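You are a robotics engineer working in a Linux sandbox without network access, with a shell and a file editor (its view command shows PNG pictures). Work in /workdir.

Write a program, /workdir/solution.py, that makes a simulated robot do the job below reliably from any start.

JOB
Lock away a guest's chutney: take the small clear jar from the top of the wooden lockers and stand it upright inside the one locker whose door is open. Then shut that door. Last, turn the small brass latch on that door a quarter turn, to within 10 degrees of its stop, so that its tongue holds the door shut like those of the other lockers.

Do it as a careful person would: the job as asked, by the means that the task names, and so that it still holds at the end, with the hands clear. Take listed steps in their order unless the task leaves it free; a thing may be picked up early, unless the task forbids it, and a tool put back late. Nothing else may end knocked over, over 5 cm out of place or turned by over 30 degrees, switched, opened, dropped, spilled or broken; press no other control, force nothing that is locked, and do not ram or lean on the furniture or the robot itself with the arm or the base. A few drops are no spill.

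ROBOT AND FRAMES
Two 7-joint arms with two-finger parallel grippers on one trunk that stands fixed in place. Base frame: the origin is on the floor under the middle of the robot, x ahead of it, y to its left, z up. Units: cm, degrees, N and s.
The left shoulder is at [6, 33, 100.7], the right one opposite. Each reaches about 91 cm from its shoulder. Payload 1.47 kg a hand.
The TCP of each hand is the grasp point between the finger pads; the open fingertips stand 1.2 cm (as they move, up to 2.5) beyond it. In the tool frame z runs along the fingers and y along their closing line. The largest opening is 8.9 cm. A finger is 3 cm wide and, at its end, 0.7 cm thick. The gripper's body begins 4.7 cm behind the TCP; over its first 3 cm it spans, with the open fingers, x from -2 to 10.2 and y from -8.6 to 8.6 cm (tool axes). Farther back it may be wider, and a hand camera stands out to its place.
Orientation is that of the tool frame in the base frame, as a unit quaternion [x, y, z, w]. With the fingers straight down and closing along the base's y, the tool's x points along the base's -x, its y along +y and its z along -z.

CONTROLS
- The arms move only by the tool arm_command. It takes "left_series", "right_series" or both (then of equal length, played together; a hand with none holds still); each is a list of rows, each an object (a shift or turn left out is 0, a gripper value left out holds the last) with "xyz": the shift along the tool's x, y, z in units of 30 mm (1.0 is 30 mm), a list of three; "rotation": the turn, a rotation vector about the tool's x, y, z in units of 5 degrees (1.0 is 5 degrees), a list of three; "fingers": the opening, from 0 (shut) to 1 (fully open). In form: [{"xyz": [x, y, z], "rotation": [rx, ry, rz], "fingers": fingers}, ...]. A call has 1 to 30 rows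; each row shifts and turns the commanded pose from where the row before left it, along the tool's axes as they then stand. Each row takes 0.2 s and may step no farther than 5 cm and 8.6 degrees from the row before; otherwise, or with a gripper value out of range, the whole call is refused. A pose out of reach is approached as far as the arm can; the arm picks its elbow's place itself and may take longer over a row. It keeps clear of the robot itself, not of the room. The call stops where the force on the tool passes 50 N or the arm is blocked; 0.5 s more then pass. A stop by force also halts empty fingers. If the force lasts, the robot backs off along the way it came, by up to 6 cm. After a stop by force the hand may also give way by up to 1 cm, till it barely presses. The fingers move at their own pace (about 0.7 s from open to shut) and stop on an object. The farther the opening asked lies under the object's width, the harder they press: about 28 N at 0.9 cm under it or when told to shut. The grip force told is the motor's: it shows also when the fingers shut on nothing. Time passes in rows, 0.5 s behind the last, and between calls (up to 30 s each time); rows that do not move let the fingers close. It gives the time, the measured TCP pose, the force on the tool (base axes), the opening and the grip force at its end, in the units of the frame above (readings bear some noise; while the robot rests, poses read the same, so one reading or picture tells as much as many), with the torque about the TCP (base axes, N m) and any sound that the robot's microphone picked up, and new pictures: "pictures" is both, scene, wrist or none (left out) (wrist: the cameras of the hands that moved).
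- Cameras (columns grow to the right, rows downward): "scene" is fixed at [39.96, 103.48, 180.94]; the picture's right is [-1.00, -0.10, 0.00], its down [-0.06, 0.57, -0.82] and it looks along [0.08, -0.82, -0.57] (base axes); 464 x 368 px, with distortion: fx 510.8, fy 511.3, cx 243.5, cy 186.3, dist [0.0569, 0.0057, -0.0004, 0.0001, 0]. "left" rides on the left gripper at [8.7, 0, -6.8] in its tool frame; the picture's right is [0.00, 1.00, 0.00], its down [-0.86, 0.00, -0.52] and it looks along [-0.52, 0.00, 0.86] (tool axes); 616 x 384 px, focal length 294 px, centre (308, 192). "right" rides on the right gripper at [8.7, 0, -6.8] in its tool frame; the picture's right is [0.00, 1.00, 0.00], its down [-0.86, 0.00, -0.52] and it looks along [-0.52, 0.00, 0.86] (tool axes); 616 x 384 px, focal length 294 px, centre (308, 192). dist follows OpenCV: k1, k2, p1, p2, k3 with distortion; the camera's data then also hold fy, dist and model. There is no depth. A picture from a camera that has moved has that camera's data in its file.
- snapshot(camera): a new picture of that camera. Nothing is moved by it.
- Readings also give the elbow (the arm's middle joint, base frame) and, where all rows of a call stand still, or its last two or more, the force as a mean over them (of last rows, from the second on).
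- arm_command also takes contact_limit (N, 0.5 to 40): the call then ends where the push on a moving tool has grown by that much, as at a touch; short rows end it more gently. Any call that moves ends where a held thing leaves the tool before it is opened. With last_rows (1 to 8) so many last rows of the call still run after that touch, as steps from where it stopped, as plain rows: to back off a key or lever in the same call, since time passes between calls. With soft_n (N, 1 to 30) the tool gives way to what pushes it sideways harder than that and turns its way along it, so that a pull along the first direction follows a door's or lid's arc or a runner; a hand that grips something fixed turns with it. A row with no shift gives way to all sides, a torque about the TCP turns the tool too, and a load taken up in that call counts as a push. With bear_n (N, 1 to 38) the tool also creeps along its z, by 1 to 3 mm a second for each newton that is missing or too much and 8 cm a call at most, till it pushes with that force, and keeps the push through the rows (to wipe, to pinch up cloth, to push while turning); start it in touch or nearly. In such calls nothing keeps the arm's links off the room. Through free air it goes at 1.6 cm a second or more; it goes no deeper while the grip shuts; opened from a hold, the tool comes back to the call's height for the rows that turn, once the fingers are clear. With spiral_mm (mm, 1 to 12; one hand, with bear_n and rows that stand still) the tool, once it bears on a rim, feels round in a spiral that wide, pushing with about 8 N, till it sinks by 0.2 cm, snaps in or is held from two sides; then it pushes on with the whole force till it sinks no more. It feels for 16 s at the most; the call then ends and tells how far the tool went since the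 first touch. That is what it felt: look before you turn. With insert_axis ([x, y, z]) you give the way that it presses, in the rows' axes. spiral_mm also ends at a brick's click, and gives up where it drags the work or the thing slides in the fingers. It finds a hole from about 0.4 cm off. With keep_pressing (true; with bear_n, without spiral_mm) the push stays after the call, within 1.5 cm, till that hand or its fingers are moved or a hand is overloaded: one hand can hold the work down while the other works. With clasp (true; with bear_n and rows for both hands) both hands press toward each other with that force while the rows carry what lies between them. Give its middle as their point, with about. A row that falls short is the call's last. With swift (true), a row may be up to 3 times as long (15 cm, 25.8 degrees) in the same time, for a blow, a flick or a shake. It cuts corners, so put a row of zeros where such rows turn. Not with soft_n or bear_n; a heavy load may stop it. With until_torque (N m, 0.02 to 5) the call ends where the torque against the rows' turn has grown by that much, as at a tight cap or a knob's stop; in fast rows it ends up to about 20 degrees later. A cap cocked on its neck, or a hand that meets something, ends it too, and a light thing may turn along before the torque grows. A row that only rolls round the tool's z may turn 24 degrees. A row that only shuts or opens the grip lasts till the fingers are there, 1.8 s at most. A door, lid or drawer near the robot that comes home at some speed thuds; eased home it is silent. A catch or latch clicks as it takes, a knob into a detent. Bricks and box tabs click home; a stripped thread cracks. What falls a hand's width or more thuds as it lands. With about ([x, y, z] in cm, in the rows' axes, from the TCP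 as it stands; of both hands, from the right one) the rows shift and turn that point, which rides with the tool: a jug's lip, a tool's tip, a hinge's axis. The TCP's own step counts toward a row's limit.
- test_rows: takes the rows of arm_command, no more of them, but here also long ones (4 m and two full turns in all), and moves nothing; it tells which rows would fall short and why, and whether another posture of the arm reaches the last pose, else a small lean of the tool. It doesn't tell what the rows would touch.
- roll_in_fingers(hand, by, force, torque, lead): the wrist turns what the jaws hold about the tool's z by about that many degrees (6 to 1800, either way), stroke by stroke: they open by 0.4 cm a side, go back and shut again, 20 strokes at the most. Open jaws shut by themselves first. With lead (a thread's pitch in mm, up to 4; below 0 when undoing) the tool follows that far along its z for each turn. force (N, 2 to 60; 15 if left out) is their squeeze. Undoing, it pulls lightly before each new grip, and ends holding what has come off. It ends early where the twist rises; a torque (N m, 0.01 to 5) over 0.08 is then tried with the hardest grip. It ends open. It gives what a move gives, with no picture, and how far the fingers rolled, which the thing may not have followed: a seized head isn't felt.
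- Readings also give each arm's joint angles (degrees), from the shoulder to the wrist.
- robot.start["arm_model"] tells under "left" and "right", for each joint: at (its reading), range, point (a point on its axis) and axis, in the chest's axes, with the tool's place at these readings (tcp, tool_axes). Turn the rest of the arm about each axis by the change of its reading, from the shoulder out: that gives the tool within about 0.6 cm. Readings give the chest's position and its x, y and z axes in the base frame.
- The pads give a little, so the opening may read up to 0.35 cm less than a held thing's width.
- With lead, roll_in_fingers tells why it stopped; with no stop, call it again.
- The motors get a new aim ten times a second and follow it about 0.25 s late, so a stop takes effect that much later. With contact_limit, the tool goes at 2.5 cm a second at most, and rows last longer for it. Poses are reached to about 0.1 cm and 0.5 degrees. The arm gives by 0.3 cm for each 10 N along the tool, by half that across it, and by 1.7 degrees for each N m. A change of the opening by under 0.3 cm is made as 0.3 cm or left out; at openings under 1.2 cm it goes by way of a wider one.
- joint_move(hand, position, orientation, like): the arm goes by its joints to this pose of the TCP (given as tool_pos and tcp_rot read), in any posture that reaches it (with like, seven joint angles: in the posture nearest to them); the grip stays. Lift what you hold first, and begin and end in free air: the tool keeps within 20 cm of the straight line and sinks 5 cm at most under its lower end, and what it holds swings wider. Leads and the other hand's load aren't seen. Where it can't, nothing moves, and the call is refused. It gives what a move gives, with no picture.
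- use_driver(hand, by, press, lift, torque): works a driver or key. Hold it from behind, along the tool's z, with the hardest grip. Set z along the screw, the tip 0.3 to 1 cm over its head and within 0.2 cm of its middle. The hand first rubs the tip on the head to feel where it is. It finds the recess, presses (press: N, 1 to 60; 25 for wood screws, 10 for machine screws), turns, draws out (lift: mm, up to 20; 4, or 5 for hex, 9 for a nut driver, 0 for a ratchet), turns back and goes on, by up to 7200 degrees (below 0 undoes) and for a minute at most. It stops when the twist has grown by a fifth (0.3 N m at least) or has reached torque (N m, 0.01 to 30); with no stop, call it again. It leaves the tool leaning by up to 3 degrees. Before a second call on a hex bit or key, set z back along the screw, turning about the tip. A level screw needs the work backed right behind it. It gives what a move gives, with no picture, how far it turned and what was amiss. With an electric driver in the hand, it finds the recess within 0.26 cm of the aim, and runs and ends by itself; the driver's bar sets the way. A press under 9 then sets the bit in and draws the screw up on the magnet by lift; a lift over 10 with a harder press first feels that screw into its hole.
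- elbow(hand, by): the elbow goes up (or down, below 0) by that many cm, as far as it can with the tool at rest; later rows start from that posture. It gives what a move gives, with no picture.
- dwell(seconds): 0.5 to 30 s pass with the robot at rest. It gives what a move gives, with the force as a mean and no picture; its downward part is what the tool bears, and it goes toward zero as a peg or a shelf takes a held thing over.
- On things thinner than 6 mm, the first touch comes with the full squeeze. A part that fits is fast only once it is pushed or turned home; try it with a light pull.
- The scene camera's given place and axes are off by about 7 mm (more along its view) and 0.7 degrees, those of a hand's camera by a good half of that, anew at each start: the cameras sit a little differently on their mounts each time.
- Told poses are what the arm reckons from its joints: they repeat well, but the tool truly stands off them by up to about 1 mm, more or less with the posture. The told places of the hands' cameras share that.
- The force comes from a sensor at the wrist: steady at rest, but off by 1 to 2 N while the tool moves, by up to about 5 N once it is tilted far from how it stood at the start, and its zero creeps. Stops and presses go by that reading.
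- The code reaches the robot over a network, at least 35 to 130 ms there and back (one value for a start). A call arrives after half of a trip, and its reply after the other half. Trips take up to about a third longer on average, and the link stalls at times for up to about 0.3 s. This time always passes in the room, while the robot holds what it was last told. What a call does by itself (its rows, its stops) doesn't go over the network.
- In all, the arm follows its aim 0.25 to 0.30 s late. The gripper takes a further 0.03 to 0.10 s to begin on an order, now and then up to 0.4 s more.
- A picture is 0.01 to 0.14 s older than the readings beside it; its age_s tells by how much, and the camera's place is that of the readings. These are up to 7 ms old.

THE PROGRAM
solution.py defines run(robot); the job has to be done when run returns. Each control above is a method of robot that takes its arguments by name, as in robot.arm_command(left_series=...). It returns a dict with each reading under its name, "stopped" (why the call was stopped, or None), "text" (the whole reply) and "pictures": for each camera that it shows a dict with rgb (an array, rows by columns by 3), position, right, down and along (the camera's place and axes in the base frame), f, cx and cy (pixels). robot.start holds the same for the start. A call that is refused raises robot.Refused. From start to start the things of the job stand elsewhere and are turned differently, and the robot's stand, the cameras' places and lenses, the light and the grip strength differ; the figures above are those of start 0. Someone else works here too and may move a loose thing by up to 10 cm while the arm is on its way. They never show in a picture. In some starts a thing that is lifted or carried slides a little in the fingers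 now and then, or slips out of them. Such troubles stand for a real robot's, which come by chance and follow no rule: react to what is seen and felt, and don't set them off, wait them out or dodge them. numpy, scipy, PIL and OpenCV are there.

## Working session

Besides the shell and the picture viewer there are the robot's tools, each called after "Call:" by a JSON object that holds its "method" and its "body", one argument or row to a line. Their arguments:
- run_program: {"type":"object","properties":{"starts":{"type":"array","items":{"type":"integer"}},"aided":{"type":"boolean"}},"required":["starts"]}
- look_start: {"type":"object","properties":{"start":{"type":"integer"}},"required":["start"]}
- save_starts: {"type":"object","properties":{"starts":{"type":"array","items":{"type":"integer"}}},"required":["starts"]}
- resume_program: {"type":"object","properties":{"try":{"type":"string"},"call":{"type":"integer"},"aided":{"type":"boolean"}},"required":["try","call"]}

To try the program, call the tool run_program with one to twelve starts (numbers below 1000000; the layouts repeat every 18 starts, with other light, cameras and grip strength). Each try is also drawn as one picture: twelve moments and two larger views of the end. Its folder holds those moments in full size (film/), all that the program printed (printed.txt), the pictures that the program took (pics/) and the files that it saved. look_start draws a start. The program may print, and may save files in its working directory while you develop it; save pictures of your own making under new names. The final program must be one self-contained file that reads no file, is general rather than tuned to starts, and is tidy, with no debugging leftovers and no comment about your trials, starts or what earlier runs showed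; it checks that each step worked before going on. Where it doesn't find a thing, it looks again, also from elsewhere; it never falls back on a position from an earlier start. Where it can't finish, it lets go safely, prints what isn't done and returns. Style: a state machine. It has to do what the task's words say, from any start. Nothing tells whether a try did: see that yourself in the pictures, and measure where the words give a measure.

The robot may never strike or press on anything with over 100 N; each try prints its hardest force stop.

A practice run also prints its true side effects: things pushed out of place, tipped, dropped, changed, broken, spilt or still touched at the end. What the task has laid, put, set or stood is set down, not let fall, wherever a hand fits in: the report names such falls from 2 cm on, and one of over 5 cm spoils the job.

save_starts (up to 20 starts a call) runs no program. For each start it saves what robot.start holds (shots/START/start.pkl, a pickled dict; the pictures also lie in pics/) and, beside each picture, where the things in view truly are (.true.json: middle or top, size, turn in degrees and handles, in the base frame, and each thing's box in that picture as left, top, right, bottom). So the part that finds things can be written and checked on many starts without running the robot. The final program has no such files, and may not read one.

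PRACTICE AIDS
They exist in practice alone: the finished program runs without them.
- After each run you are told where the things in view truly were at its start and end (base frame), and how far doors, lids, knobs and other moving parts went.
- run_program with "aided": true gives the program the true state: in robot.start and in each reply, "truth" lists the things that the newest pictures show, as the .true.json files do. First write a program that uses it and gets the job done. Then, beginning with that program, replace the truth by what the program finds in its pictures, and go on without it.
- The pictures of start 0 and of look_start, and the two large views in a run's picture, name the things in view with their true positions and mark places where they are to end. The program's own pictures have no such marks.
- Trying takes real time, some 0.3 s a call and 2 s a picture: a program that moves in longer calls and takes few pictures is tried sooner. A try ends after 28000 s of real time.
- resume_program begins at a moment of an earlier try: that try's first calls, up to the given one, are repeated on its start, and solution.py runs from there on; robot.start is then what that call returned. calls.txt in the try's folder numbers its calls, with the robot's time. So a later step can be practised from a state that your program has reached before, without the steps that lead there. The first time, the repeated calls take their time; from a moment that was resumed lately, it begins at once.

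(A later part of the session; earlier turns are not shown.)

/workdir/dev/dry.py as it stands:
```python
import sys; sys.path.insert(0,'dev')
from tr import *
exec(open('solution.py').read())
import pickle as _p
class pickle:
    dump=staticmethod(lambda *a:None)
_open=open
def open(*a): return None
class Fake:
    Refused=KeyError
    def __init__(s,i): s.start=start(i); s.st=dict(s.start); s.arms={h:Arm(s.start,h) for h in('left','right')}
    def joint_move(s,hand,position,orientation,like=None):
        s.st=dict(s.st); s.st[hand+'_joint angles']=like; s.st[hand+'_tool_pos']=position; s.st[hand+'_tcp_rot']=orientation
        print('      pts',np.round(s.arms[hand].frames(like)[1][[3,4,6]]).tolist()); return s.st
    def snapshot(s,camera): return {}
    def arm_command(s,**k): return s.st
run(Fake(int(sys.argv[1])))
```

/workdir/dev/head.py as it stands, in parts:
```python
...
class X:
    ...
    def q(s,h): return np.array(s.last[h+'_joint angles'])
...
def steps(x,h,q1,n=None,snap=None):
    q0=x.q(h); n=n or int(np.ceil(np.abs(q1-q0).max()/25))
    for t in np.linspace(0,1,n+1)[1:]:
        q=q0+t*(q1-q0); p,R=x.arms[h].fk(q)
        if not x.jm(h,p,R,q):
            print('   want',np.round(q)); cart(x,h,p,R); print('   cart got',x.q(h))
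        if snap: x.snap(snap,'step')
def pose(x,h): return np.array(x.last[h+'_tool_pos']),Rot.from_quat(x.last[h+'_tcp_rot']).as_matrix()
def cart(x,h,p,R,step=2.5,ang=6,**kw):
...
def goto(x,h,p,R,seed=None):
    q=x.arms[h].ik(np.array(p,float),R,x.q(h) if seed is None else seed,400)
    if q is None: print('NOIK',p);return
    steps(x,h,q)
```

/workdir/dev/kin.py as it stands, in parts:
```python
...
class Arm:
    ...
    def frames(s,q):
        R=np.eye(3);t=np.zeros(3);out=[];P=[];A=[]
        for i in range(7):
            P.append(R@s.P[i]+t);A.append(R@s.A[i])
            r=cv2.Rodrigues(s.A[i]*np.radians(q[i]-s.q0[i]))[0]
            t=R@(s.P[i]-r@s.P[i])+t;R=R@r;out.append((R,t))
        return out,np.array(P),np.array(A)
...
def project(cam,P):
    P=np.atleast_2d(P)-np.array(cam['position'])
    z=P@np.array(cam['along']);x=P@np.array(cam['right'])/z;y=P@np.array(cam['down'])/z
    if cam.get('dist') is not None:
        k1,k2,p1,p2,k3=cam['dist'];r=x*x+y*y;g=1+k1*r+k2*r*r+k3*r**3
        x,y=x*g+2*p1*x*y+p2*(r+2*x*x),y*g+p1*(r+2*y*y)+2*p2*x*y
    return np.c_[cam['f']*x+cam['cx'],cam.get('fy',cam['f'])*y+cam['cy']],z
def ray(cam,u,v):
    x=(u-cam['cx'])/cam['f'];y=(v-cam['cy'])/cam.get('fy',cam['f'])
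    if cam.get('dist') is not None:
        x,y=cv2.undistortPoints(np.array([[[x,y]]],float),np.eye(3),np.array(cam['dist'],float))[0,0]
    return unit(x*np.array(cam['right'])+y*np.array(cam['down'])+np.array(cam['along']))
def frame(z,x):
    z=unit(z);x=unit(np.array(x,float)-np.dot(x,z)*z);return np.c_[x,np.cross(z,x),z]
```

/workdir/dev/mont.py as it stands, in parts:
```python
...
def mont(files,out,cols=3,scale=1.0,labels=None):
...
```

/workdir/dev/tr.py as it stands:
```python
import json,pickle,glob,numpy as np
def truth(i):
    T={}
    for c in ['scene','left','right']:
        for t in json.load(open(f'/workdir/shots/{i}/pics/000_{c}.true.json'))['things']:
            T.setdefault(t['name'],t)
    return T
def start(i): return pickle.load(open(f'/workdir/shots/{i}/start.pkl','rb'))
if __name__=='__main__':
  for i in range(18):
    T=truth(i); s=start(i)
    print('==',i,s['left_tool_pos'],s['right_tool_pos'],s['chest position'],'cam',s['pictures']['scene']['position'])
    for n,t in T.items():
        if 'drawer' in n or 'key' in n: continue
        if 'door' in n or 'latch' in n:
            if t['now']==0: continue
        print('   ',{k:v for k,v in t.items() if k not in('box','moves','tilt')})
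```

View /workdir/dev/a.png

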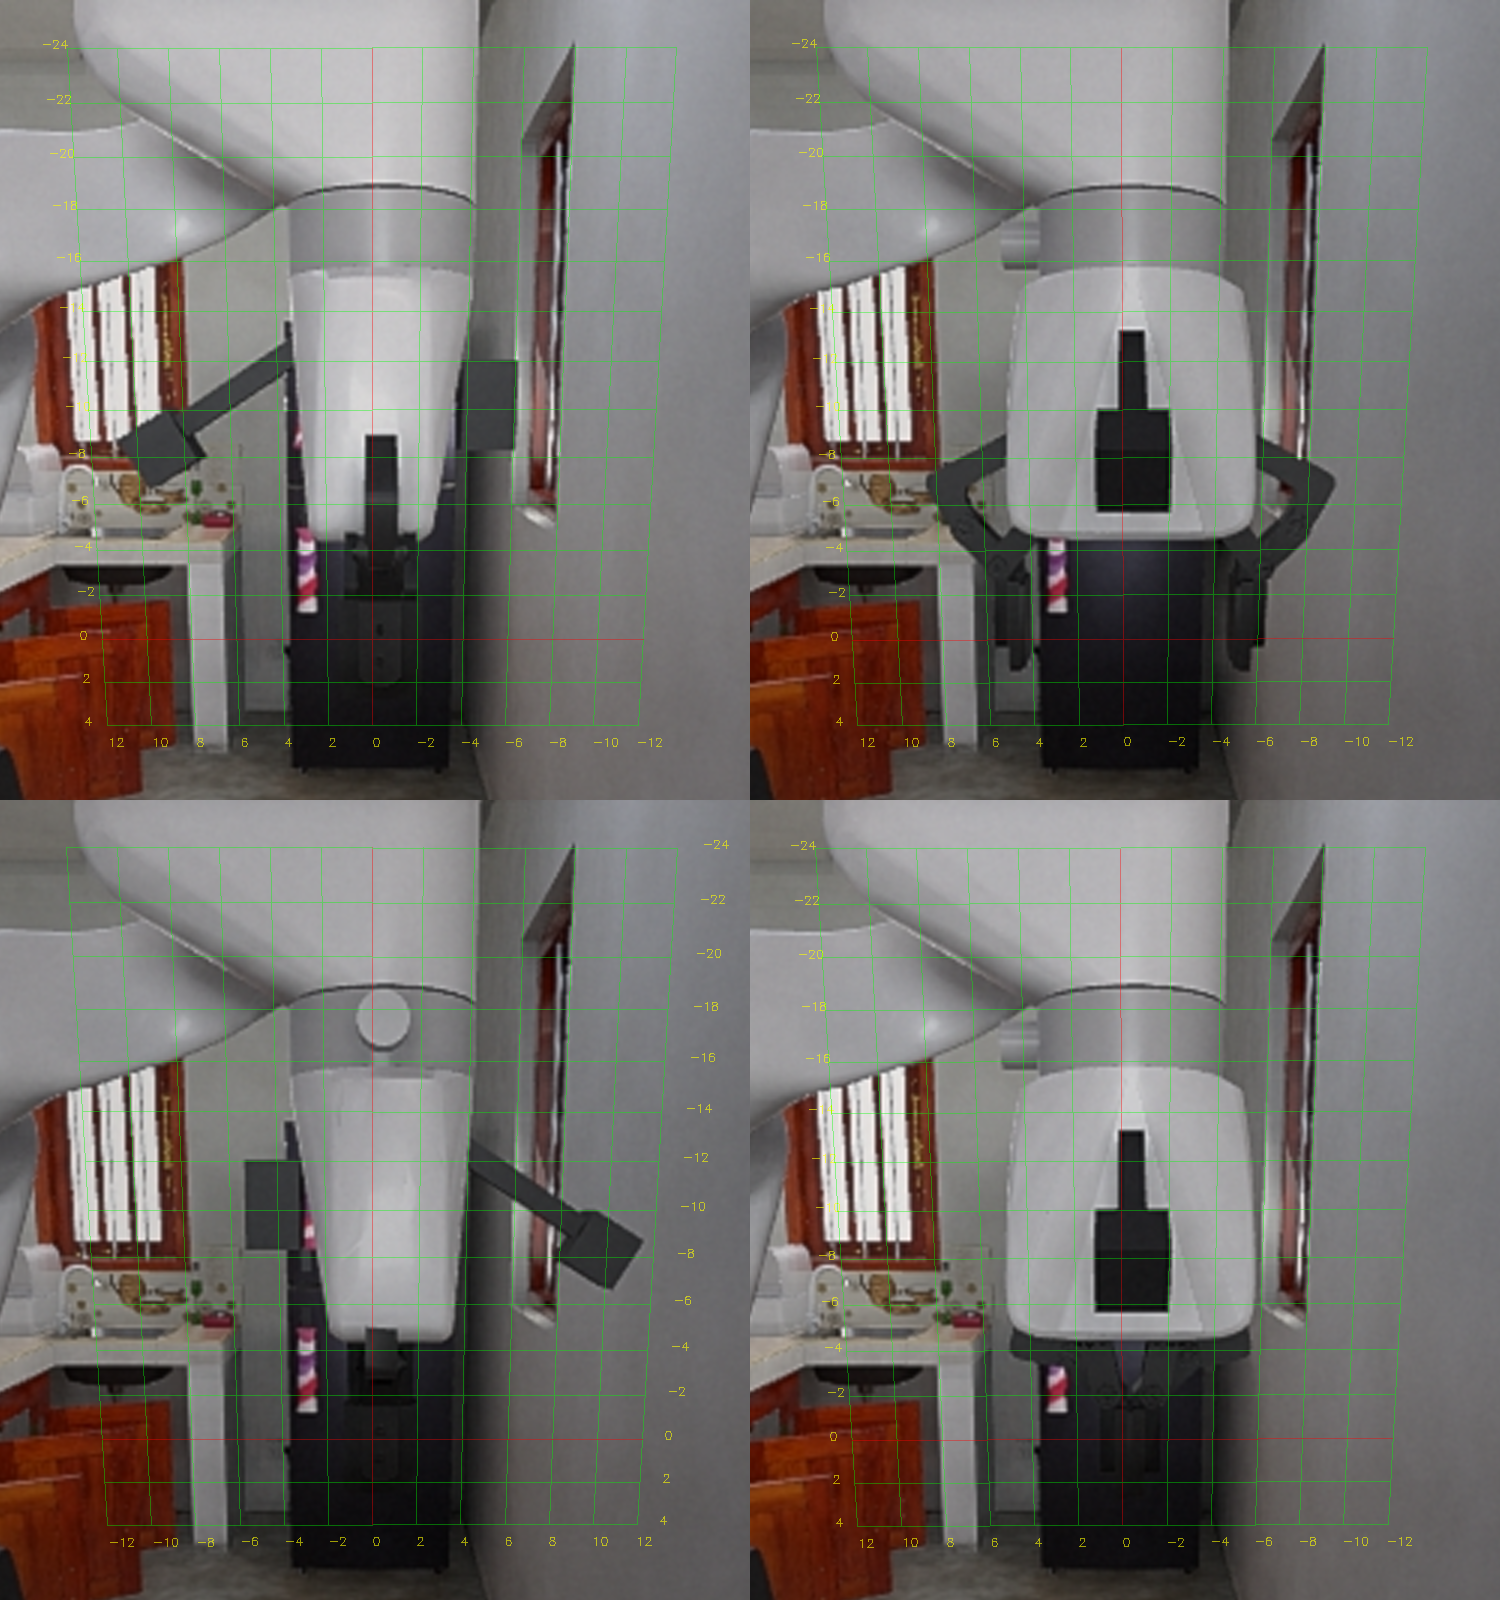

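```bash
cd /workdir; cat > dev/body.py <<'E'
import numpy as np
# link, from (x,y,z,r), to (x,y,z,r): upright arm, from the shoulder
RODS=[
 (0,(0,0,-24,5.0),(0,0,-11,5.0)),
 (0,(0,0,-11,5.0),(0,6.5,-9,4.6)),(0,(0,6.5,-9,4.6),(0,6.5,0,4.9)),
 (1,(0,6,0,4.9),(0,-4,0,4.9)),(1,(0,-4,0,4.9),(0,-4,10,4.6)),(1,(0,-4,10,4.6),(0,0,16,4.6)),
 (2,(0,0,16,4.6),(0,0,20,4.6)),(2,(0,0,20,4.6),(5.25,4.5,29.3,4.6)),
 (3,(5.25,4.5,29.3,4.6),(5.25,-4.5,29.3,4.6)),(3,(5.25,-4.5,29.3,4.6),(-2.5,-2,37,4.4)),(3,(-2.5,-2,37,4.4),(-2.5,0,46,4.2)),
 (4,(-2.5,0,46,4.2),(-2.5,0,51,4.0)),(4,(-2.5,0,51,4.0),(-2.5,6,58,3.6)),(4,(-2.5,6,58,3.6),(-2.5,6,63.55,4.2)),
 (5,(-2.5,3,63.55,4.2),(-2.5,-1,63.55,4.2)),(5,(-2.5,0,63.55,4.2),(-10.1,0,63,4.0)),(5,(-10.1,0,62,4.0),(-10.1,0,71,3.9)),
]
E
cat > dev/ov2.py <<'E'
import sys; sys.path.insert(0,'dev')
from kin import *; from mont import mont; import pickle
from tr import *
from body import RODS
def draw(cam,st,s0,S=2,rods=True):
    im=cv2.resize(cam['rgb'][...,::-1].copy(),None,fx=S,fy=S,interpolation=cv2.INTER_CUBIC)
    for side in('left','right'):
        a=Arm(s0,side); f0,P0,_=a.frames(np.zeros(7)); f,P,A=a.frames(st[side+'_joint angles'])
        for l in range(6):
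            m=np.zeros(im.shape[:2],np.uint8)
            for k,u,v in RODS:
                if k!=l: continue
                for t in np.linspace(0,1,12):
                    w=np.array(u)+t*(np.array(v)-np.array(u)); x=P0[0]+w[:3]
                    x=f0[l][0].T@(x-f0[l][1]); x=f[l][0]@x+f[l][1]
                    uv,z=project(cam,x)
                    if z[0]>8 and np.abs(uv).max()<2000: cv2.circle(m,tuple((uv[0]*S).astype(int)),int(w[3]*cam['f']/z[0]*S),255,-1)
            if rods: cv2.drawContours(im,cv2.findContours(m,cv2.RETR_LIST,cv2.CHAIN_APPROX_NONE)[0],-1,[(0,0,255),(0,200,0),(255,0,0),(0,200,200),(200,0,200),(200,200,0)][l],1)
        for i in (1,3,5):
            uv,z=project(cam,[P[i],P[i]+A[i]*10])
            if z.min()>5: cv2.arrowedLine(im,tuple((uv[0]*S).astype(int)),tuple((uv[1]*S).astype(int)),(0,0,0),2)
    return im
if __name__=='__main__':
    L=pickle.load(open('runs/005_start1/log.pkl','rb')); ims=[]
    for tag,r in L:
        if tag=='arm' and 'right' in r['pictures']: ims.append(draw(r['pictures']['right'],r['state'],start(1),1.5))
    for i in (3,9,15): s=start(i); ims.append(draw(s['pictures']['scene'],s,s,1.6))
    mont(ims,'dev/a.png',2)
E
python3 dev/ov2.py
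```

```text
(no output)
```

View /workdir/dev/a.png

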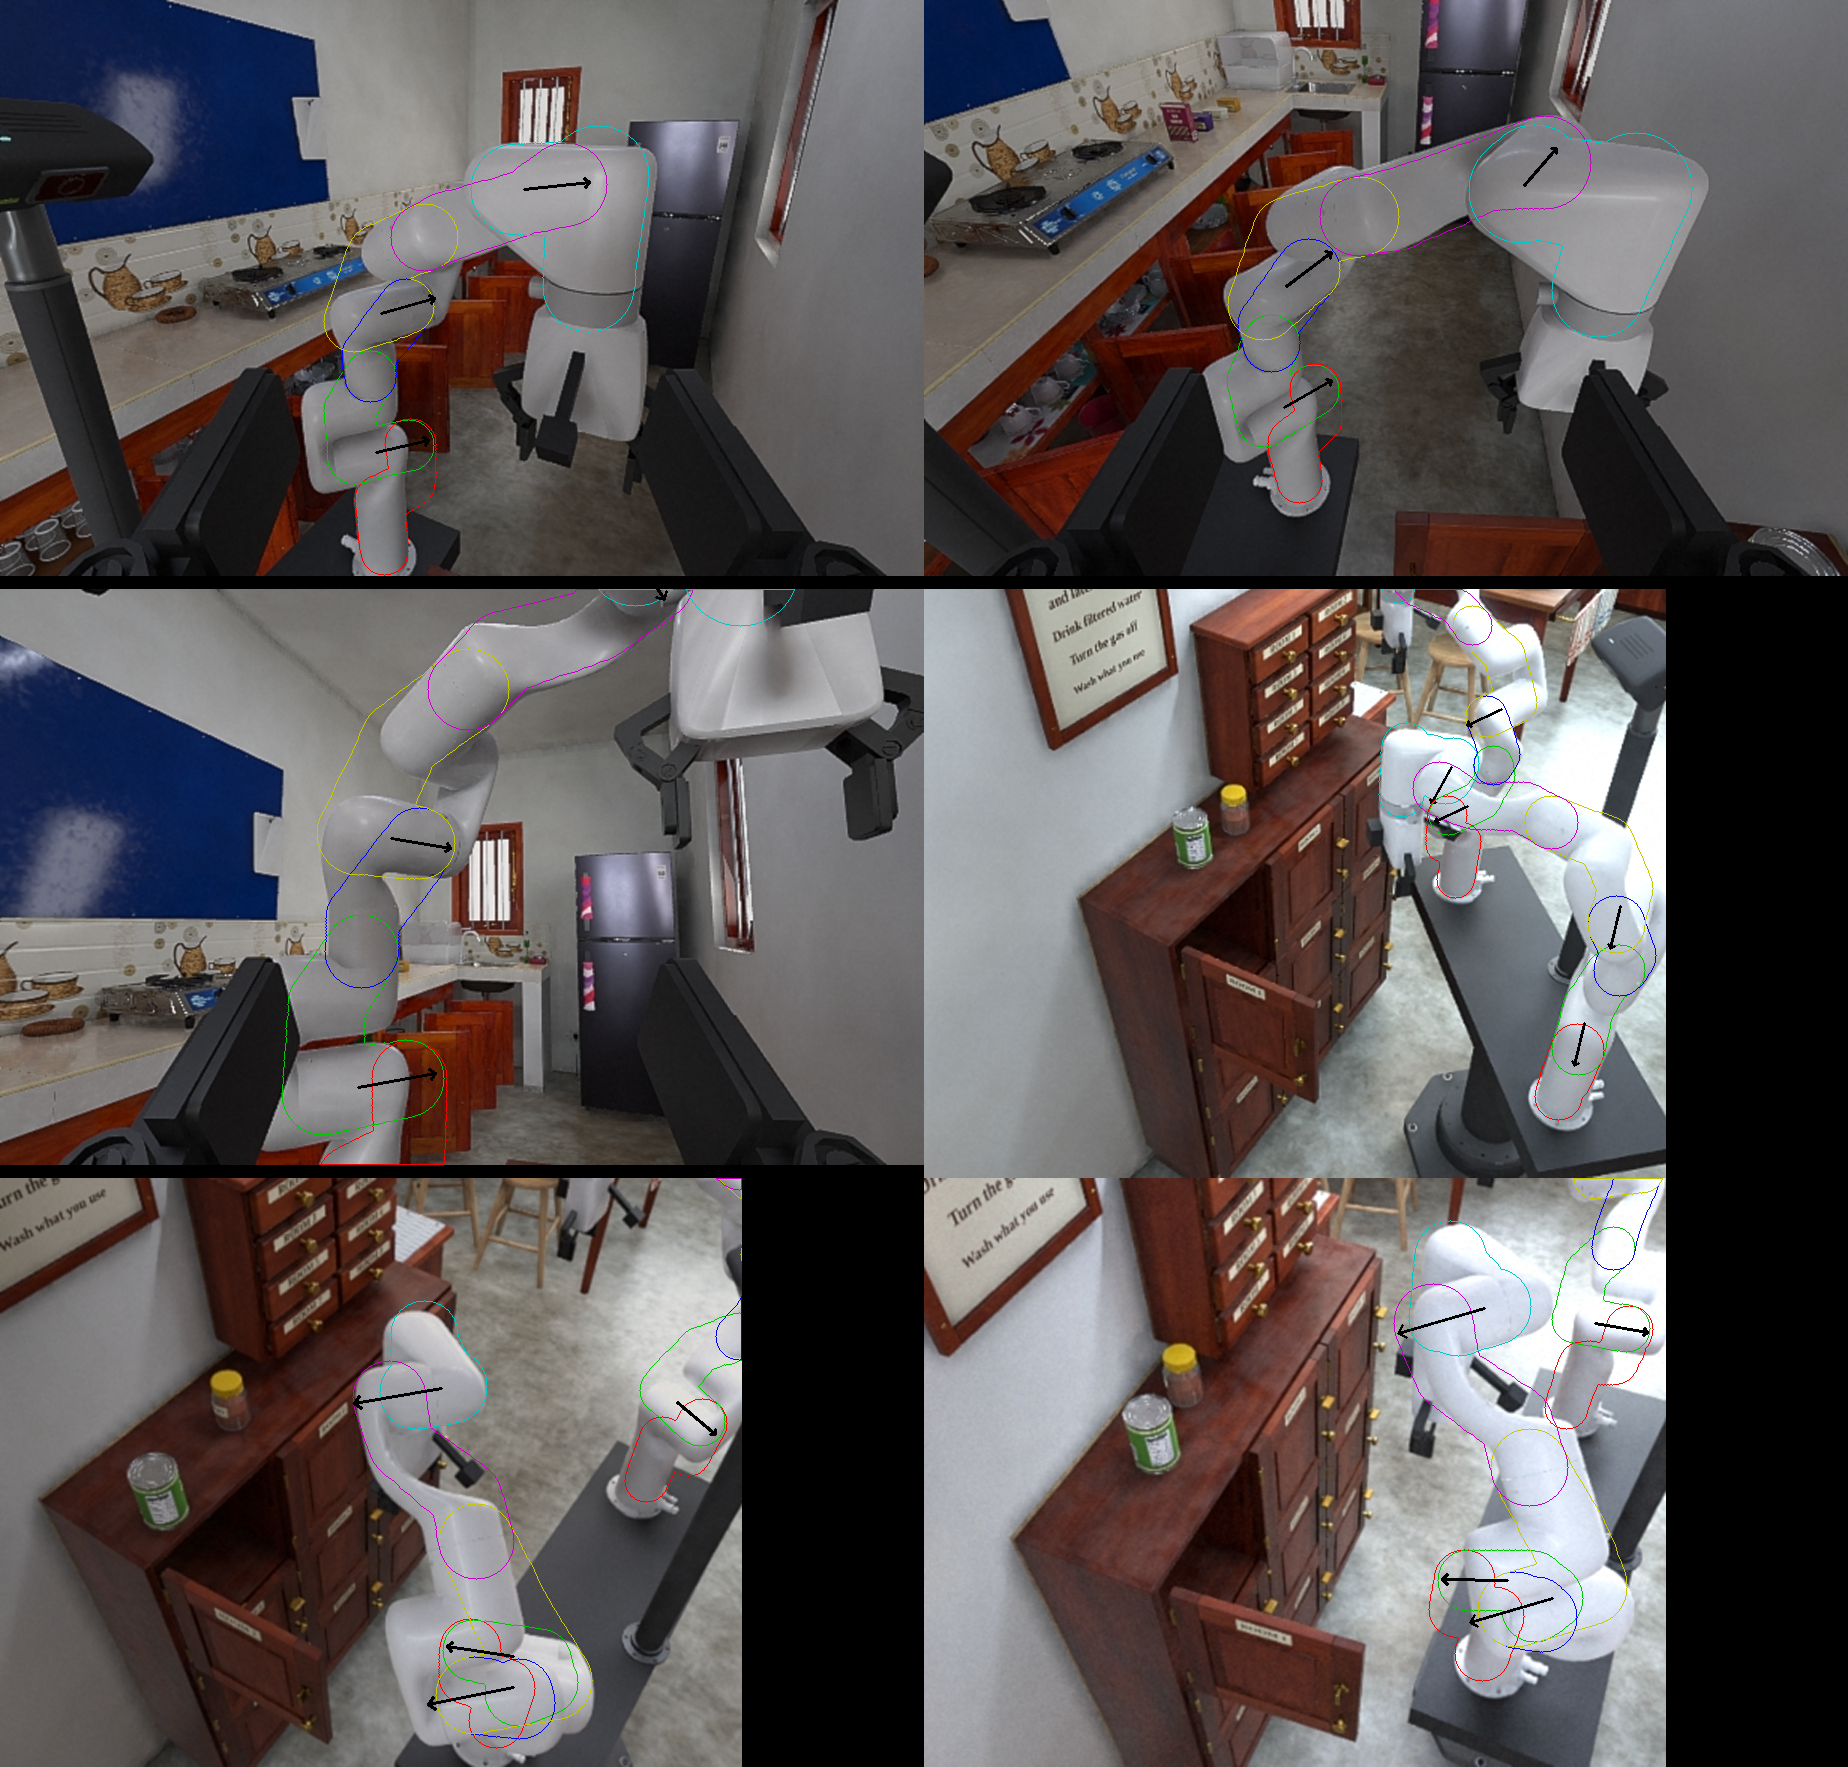

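```bash
cd /workdir; cat > dev/body.py <<'E'
import numpy as np
RODS=[
 (0,(0,0,-24,5.0),(0,0,0,5.0)),(0,(0,0,0,5.0),(0,-7,0,5.0)),
 (1,(0,-8,0,5.2),(0,-8,13,5.2)),(1,(0,-8,13,5.2),(0,0,13,5.0)),(1,(0,0,13,5.0),(0,0,18,4.6)),
 (2,(0,0,18,4.6),(5.25,-1,29.3,4.8)),(2,(5.25,-2,29.3,4.8),(5.25,5,29.3,4.8)),
 (3,(5.25,7.5,29.3,4.8),(-2.5,7,40,4.6)),(3,(-2.5,7,40,4.6),(-2.5,0,41,4.6)),(3,(-2.5,0,41,4.6),(-2.5,0,46,4.2)),
 (4,(-2.5,0,46,4.2),(-2.5,1,49,4.2)),(4,(-2.5,1,49,4.2),(-2.5,6,56,4.0)),(4,(-2.5,6,56,4.0),(-2.5,6,63.55,4.3)),
 (5,(-2.5,3,63.55,4.3),(-2.5,-1.5,63.55,4.3)),(5,(-2.5,-1,63.55,4.3),(-10.4,0,62.5,4.4)),(5,(-10.1,0,62.5,4.3),(-10.1,0,71,3.9)),(5,(-2.5,-1,63.55,4.3),(-9,0,68,3.9)),
]
E
python3 dev/ov2.py
cat > dev/tri.py <<'E'
import sys; sys.path.insert(0,'dev')
from kin import *; from tr import *; import pickle
def onplane(cam,u,v,ax,val):
    d=ray(cam,u,v); c=np.array(cam['position']); return c+d*(val-c[ax])/d[ax]
def tri(obs):
    A=np.zeros((3,3));b=np.zeros(3)
    for cam,u,v in obs:
        d=ray(cam,u,v);M=np.eye(3)-np.outer(d,d);A+=M;b+=M@np.array(cam['position'])
    return np.linalg.solve(A,b)
E
python3 - <<'E'
import sys; sys.path.insert(0,'dev')
from tri import *
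np.set_printoptions(precision=1,suppress=True)
c=start(1)['pictures']['scene']
for uv in [(297,75),(335,71),(365,356),(414,188)]: print(onplane(c,*uv,2,74))
c=start(3)['pictures']['scene']
for uv in [(306,169),(367,162),(424,364),(399,237)]: print(onplane(c,*uv,2,74))
c=start(11)['pictures']['scene']
for uv in [(265,170),(389,228)]: print(onplane(c,*uv,2,74))
L=pickle.load(open('runs/005_start1/log.pkl','rb'))
cs=[r['pictures']['right'] for t,r in L if t=='arm' and 'right' in r['pictures']]
print([c['position'] for c in cs])
for uv in [(102,105),(60,72),(85,133),(10,140),(10,180),(60,350)]: print(uv,onplane(cs[0],*uv,1,0))
c=start(3)['pictures']['scene']
for uv in [(417,30),(430,60),(460,22),(445,75),(455,80)]: print(uv,onplane(c,*uv,1,0))
E
```

```text
[ 18.9 -46.5  74. ]
[  5.8 -45.7  74. ]
[18.4 46.  74. ]
[-9.3 -0.4 74. ]
[ 13.6 -45.7  74. ]
[-14.2 -45.1  74. ]
[ 3.3 48.4 74. ]
[-10.2  -1.2  74. ]
[ 17.4 -45.9  74. ]
[-9.9 -1.5 74. ]
[array([ 50.1, -20. , 155. ]), array([ 30. , -15. , 165.1]), array([ 35.1, -15. , 120.1])]
(102, 105) [ 15.1   0.  153.9]
(60, 72) [  8.4  -0.  157.5]
(85, 133) [ 10.4   0.  150.6]
(10, 140) [-10.2   0.  148.5]
(10, 180) [-15.    0.  141.6]
(60, 350) [-18.9   0.  103.5]
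(417, 30) [  4.4   0.  159.9]
(430, 60) [ -1.8   0.  150.6]
(460, 22) [ -7.2   0.  160.9]
(445, 75) [ -7.7   0.  145.2]
(455, 80) [-11.3   0.  143.1]
```

View /workdir/dev/a.png

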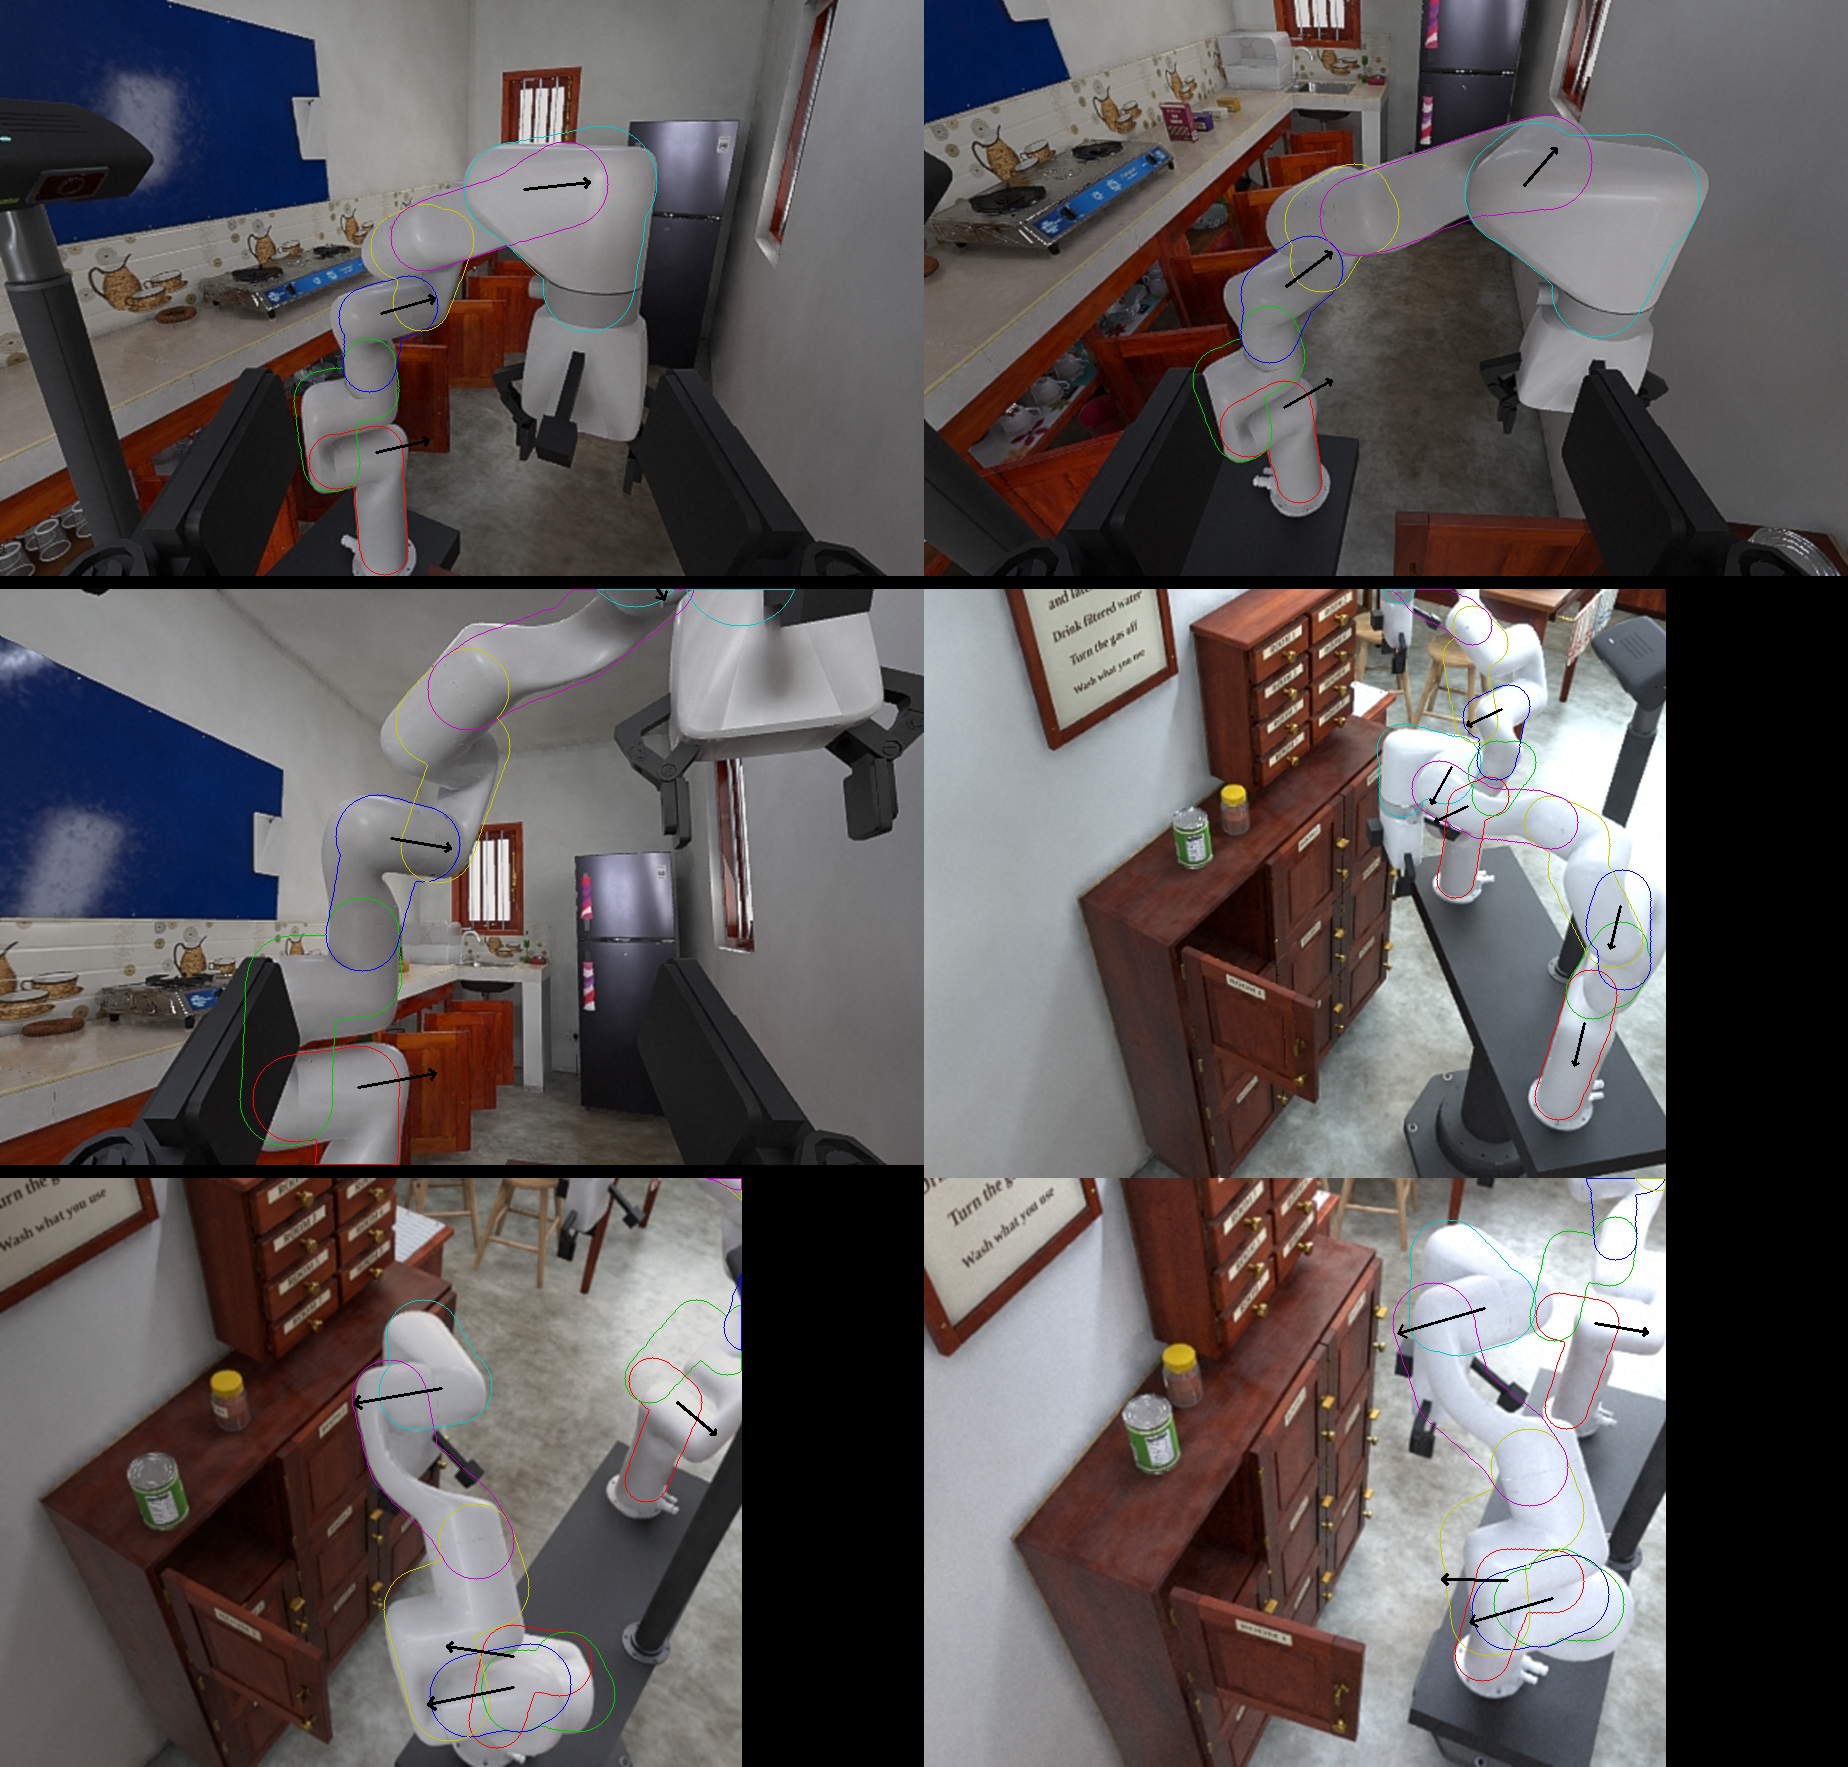

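```bash
cd /workdir; cat > dev/ex4.py <<'E'
def run(robot):
    np.set_printoptions(precision=1,suppress=True)
    x=X(robot); rng=np.random.default_rng(1)
    def fr(az,pitch):
        a,b=np.radians([az,pitch]); return frame([np.cos(a)*np.cos(b),np.sin(a)*np.cos(b),-np.sin(b)],[0,0,1])
    steps(x,'right',np.array([-42,-18,0,78,0,119,138.]))
    for k,(h,seed) in enumerate([('left',[0,-20,0,110,0,-40,0]),('left',[40,-20,-40,100,-90,60,90])]):
        goto(x,h,[50,40,135],fr(0,30),np.array(seed,float))
        for i in range(22):
            p=np.array([rng.uniform(50,66),rng.uniform(32,52),rng.uniform(115,140)]);R=fr(rng.uniform(-15,30),rng.uniform(15,45))
            pc,Rc=pose(x,h)
            if i%2: 
                p=pc+0.3*(p-pc);R=Rc
            cart(x,h,p,R,step=[1,2.5,4.5][i%3]); print(x.q(h))
E
cat dev/kin.py dev/head.py dev/ex4.py > solution.py; python3 dev/dry.py 1 | grep pts | cut -c1-100
```

```text
      pts [[6.0, -36.0, 130.0], [32.0, -21.0, 149.0], [38.0, -17.0, 139.0]]
      pts [[5.0, -36.0, 130.0], [32.0, -24.0, 150.0], [39.0, -21.0, 140.0]]
      pts [[5.0, -35.0, 130.0], [33.0, -27.0, 150.0], [40.0, -25.0, 141.0]]
      pts [[4.0, -35.0, 130.0], [32.0, -30.0, 151.0], [40.0, -29.0, 141.0]]
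      pts [[4.0, -35.0, 130.0], [32.0, -33.0, 151.0], [40.0, -33.0, 141.0]]
      pts [[3.0, -34.0, 130.0], [31.0, -36.0, 152.0], [39.0, -36.0, 142.0]]
      pts [[3.0, -34.0, 130.0], [30.0, -39.0, 152.0], [38.0, -40.0, 142.0]]
      pts [[3.0, -33.0, 130.0], [29.0, -41.0, 152.0], [36.0, -43.0, 143.0]]
      pts [[3.0, -32.0, 130.0], [27.0, -43.0, 153.0], [34.0, -46.0, 143.0]]
      pts [[3.0, -32.0, 130.0], [26.0, -45.0, 153.0], [32.0, -48.0, 144.0]]
      pts [[3.0, -31.0, 130.0], [24.0, -46.0, 154.0], [30.0, -51.0, 144.0]]
      pts [[3.0, -30.0, 130.0], [22.0, -48.0, 154.0], [28.0, -53.0, 144.0]]
      pts [[2.0, 39.0, 130.0], [28.0, 27.0, 150.0], [36.0, 23.0, 142.0]]
      pts [[0.0, 40.0, 129.0], [28.0, 30.0, 149.0], [38.0, 26.0, 142.0]]
      pts [[-1.0, 40.0, 129.0], [28.0, 33.0, 147.0], [39.0, 30.0, 142.0]]
      pts [[-3.0, 39.0, 128.0], [27.0, 35.0, 145.0], [39.0, 33.0, 142.0]]
      pts [[-5.0, 39.0, 128.0], [26.0, 38.0, 143.0], [38.0, 37.0, 142.0]]
      pts [[-7.0, 37.0, 127.0], [25.0, 40.0, 141.0], [37.0, 40.0, 142.0]]
      pts [[-7.0, 45.0, 125.0], [23.0, 41.0, 142.0], [35.0, 39.0, 144.0]]
      pts [[-2.0, 53.0, 122.0], [25.0, 44.0, 142.0], [37.0, 40.0, 142.0]]
```

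Call:
{"method": "run_program", "body": {
  "starts": [1]
}}

```text
start 1: the program ran to its end; ended at 108 s after 66 calls; force stops 0; side effects: none; picture: runs/006_start1/film.png
truly, at the start (base frame, cm): chutney jar middle [79.8, -6.7, 110.5], turned 20.0 degrees; room one locker top [71.8, 3.0, 73.6], turned 0.0 degrees; room one locker door middle [42.5, 15.7, 88.8], turned to 85.0 degrees (shut 0.0, open 95.0); room one locker latch middle [30.5, 15.3, 92.3], turned to 90.0 degrees (shut 0.0, open 90.0); jackfruit tin middle [68.4, 9.0, 111.1], turned 0.0 degrees; room two locker door middle [58.2, -26.8, 88.8], turned to 0.0 degrees (shut 0.0, open 95.0); room five drawer middle [74.1, -35.7, 123.0], slid to 0.0 (shut 0.0, open 8.9); room three drawer middle [74.1, -35.7, 131.7], slid to 0.0 (shut 0.0, open 8.9); room seven drawer middle [74.1, -35.7, 114.3], slid to 0.0 (shut 0.0, open 8.9)
truly, at the end (base frame, cm): chutney jar middle [79.8, -6.7, 110.5], turned 20.0 degrees; room one locker top [71.8, 3.0, 73.6], turned 0.0 degrees; room one locker door middle [42.5, 15.7, 88.8], turned to 85.0 degrees (shut 0.0, open 95.0); room one locker latch middle [30.5, 15.3, 92.3], turned to 90.0 degrees (shut 0.0, open 90.0); jackfruit tin middle [68.4, 9.0, 111.1], turned 0.0 degrees
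truly, parts that move: room one locker door turns from 0 (shut) to 95 (open) degrees: 85 at the start, 85 to 85 on the way, 85 at the end; room one locker latch turns from 0 (shut) to 90 (open) degrees: 90 at the start, 90 to 90 on the way, 90 at the end; room two locker door turns from 0 (shut) to 95 (open) degrees: 0 at the start, 0 to 0 on the way, 0 at the end; room five drawer slides from 0 (shut) to 89 (open) mm: 0 at the start, 0 to 0 on the way, 0 at the end; room three drawer slides from 0 (shut) to 89 (open) mm: 0 at the start, 0 to 0 on the way, 0 at the end; room seven drawer slides from 0 (shut) to 89 (open) mm: 0 at the start, 0 to 0 on the way, 0 at the end; room two locker latch turns from 0 (shut) to 90 (open) degrees: 0 at the start, 0 to 0 on the way, 0 at the end; room one drawer slides from 0 (shut) to 89 (open) mm: 0 at the start, 0 to 0 on the way, 0 at the end
-31.    4.7  37.3]
[-29.1 -17.8  16.1 124.1 -28.8   8.6  35.5]
[-28.1 -21.8  17.5 126.  -28.2  11.   37. ]
[-24.5  -9.7  24.   96.  -21.7  53.2  36.9]
[-25.  -10.7  22.2 100.  -20.7  49.5  35.5]
[-20.2 -22.7  18.9 109.5 -16.   39.3  27.9]
[-21.4 -19.4  21.  107.4 -18.2  38.4  30.3]
[ -7.1 -10.1 -13.5  95.4  21.5  49.7 -31.8]
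[ -6.8 -12.  -11.6  95.6  19.   50.4 -28.3]
[-44.9 -18.   26.9 132.8  -7.6  -5.9  16. ]
[-31.3 -23.5  13.2 130.8  -4.2   3.1   9.9]
[-26.4 -28.1  23.7 107.3  -2.4  50.2  17.6]
[-26.3 -27.9  22.4 107.6  -2.2  49.6  16.3]
[-14.7 -28.    0.7 104.6  11.6  47.1 -13. ]
[-14.5 -28.3  -0.8 104.4  12.1  47.8 -14.5]
[ -9.5 -12.2   1.5  91.5  13.9  52.3 -17.3]
[ -9.6 -19.3  -2.6 105.2  18.2  47.  -24.9]
[  9.1 -20.5 -11.1 122.1  46.9  18.2 -55.5]
[  6.3 -23.   -8.7 122.2  42.8  20.3 -50.8]
[-22.3 -10.6  13.5  85.9  -2.1  53.7   5.9]
[-21.6 -17.5  11.1 101.2   0.6  44.9   3.6]
jm left [ 53.6  37.2 136.4] want [ -1.3 -26.6  -0.  103.9 -13.3  48.5   9.6] got [ -1.6 -26.6   0.2 104.  -13.1  48.3   9.5] 60.2 None fkerr [ 0.   0.1 -0. ]
jm left [ 49.   36.8 139.1] want [ 19.1 -35.7 -11.1 106.7 -27.3  52.1  15.7] got [ 19.  -35.7 -11.2 106.7 -27.1  52.1  15.4] 61.4 None fkerr [-0.   0.1 -0. ]
jm left [ 47.4  38.7 138.9] want [ 39.4 -44.8 -22.3 109.4 -41.2  55.6  21.7] got [ 39.  -44.6 -22.3 109.3 -40.5  55.4  21. ] 62.5 None fkerr [-0.  0.  0.]
jm left [ 50.  40. 135.] want [ 59.8 -53.9 -33.4 112.1 -55.2  59.2  27.8] got [ 56.4 -52.1 -33.  112.4 -52.   56.7  25.9] 63.8 None fkerr [-0.  -0.   0.1]
[ 46.8 -35.9 -28.2 125.4 -60.9  52.3  60.6]
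[ 46.2 -38.1 -28.5 124.7 -60.   53.4  57.3]
[ 66.3 -44.7 -54.5 101.4 -51.1  45.1  16.5]
[ 59.5 -44.9 -50.3 113.2 -54.8  39.2  24.6]
[ 56.6 -26.4 -40.1  85.  -43.8  69.7  30.6]
[ 60.5 -23.6 -45.8  83.  -42.7  67.5  29.7]
[ 53.1 -64.4 -47.6 134.9 -59.3  39.4  19.5]
[ 59.4 -56.7 -48.  124.9 -55.8  40.4  19.3]
[ 45.6 -16.  -45.  114.9 -86.   26.8  82.3]
[ 45.6 -18.5 -41.8 116.3 -85.8  30.4  81.9]
[ 52.6 -42.2 -47.9 109.4 -58.5  46.3  32.7]
[ 52.1 -39.7 -43.  106.8 -56.   50.3  33.9]
[ 65.3 -35.3 -52.9 107.7 -56.   35.5  32.1]
[ 61.5 -35.7 -48.6 111.9 -57.9  34.9  36.3]
[ 39.3 -22.3 -37.9 124.  -99.9  31.9  94.7]
[  36.4  -27.3  -39.1  126.7 -101.1   29.7   91.5]
[ 42.  -22.6 -48.1 117.7 -91.3  18.8  79. ]
[ 40.4 -27.2 -42.9 120.8 -90.4  23.3  77.4]
[ 61.7 -24.3 -46.6  89.8 -39.1  61.6  27. ]
[ 61.  -27.2 -48.2  97.  -42.2  56.5  29. ]
[ 41.  -47.  -39.  119.3 -59.8  47.8  37.1]
[ 41.  -42.  -36.6 122.9 -62.4  44.5  46.6]
```

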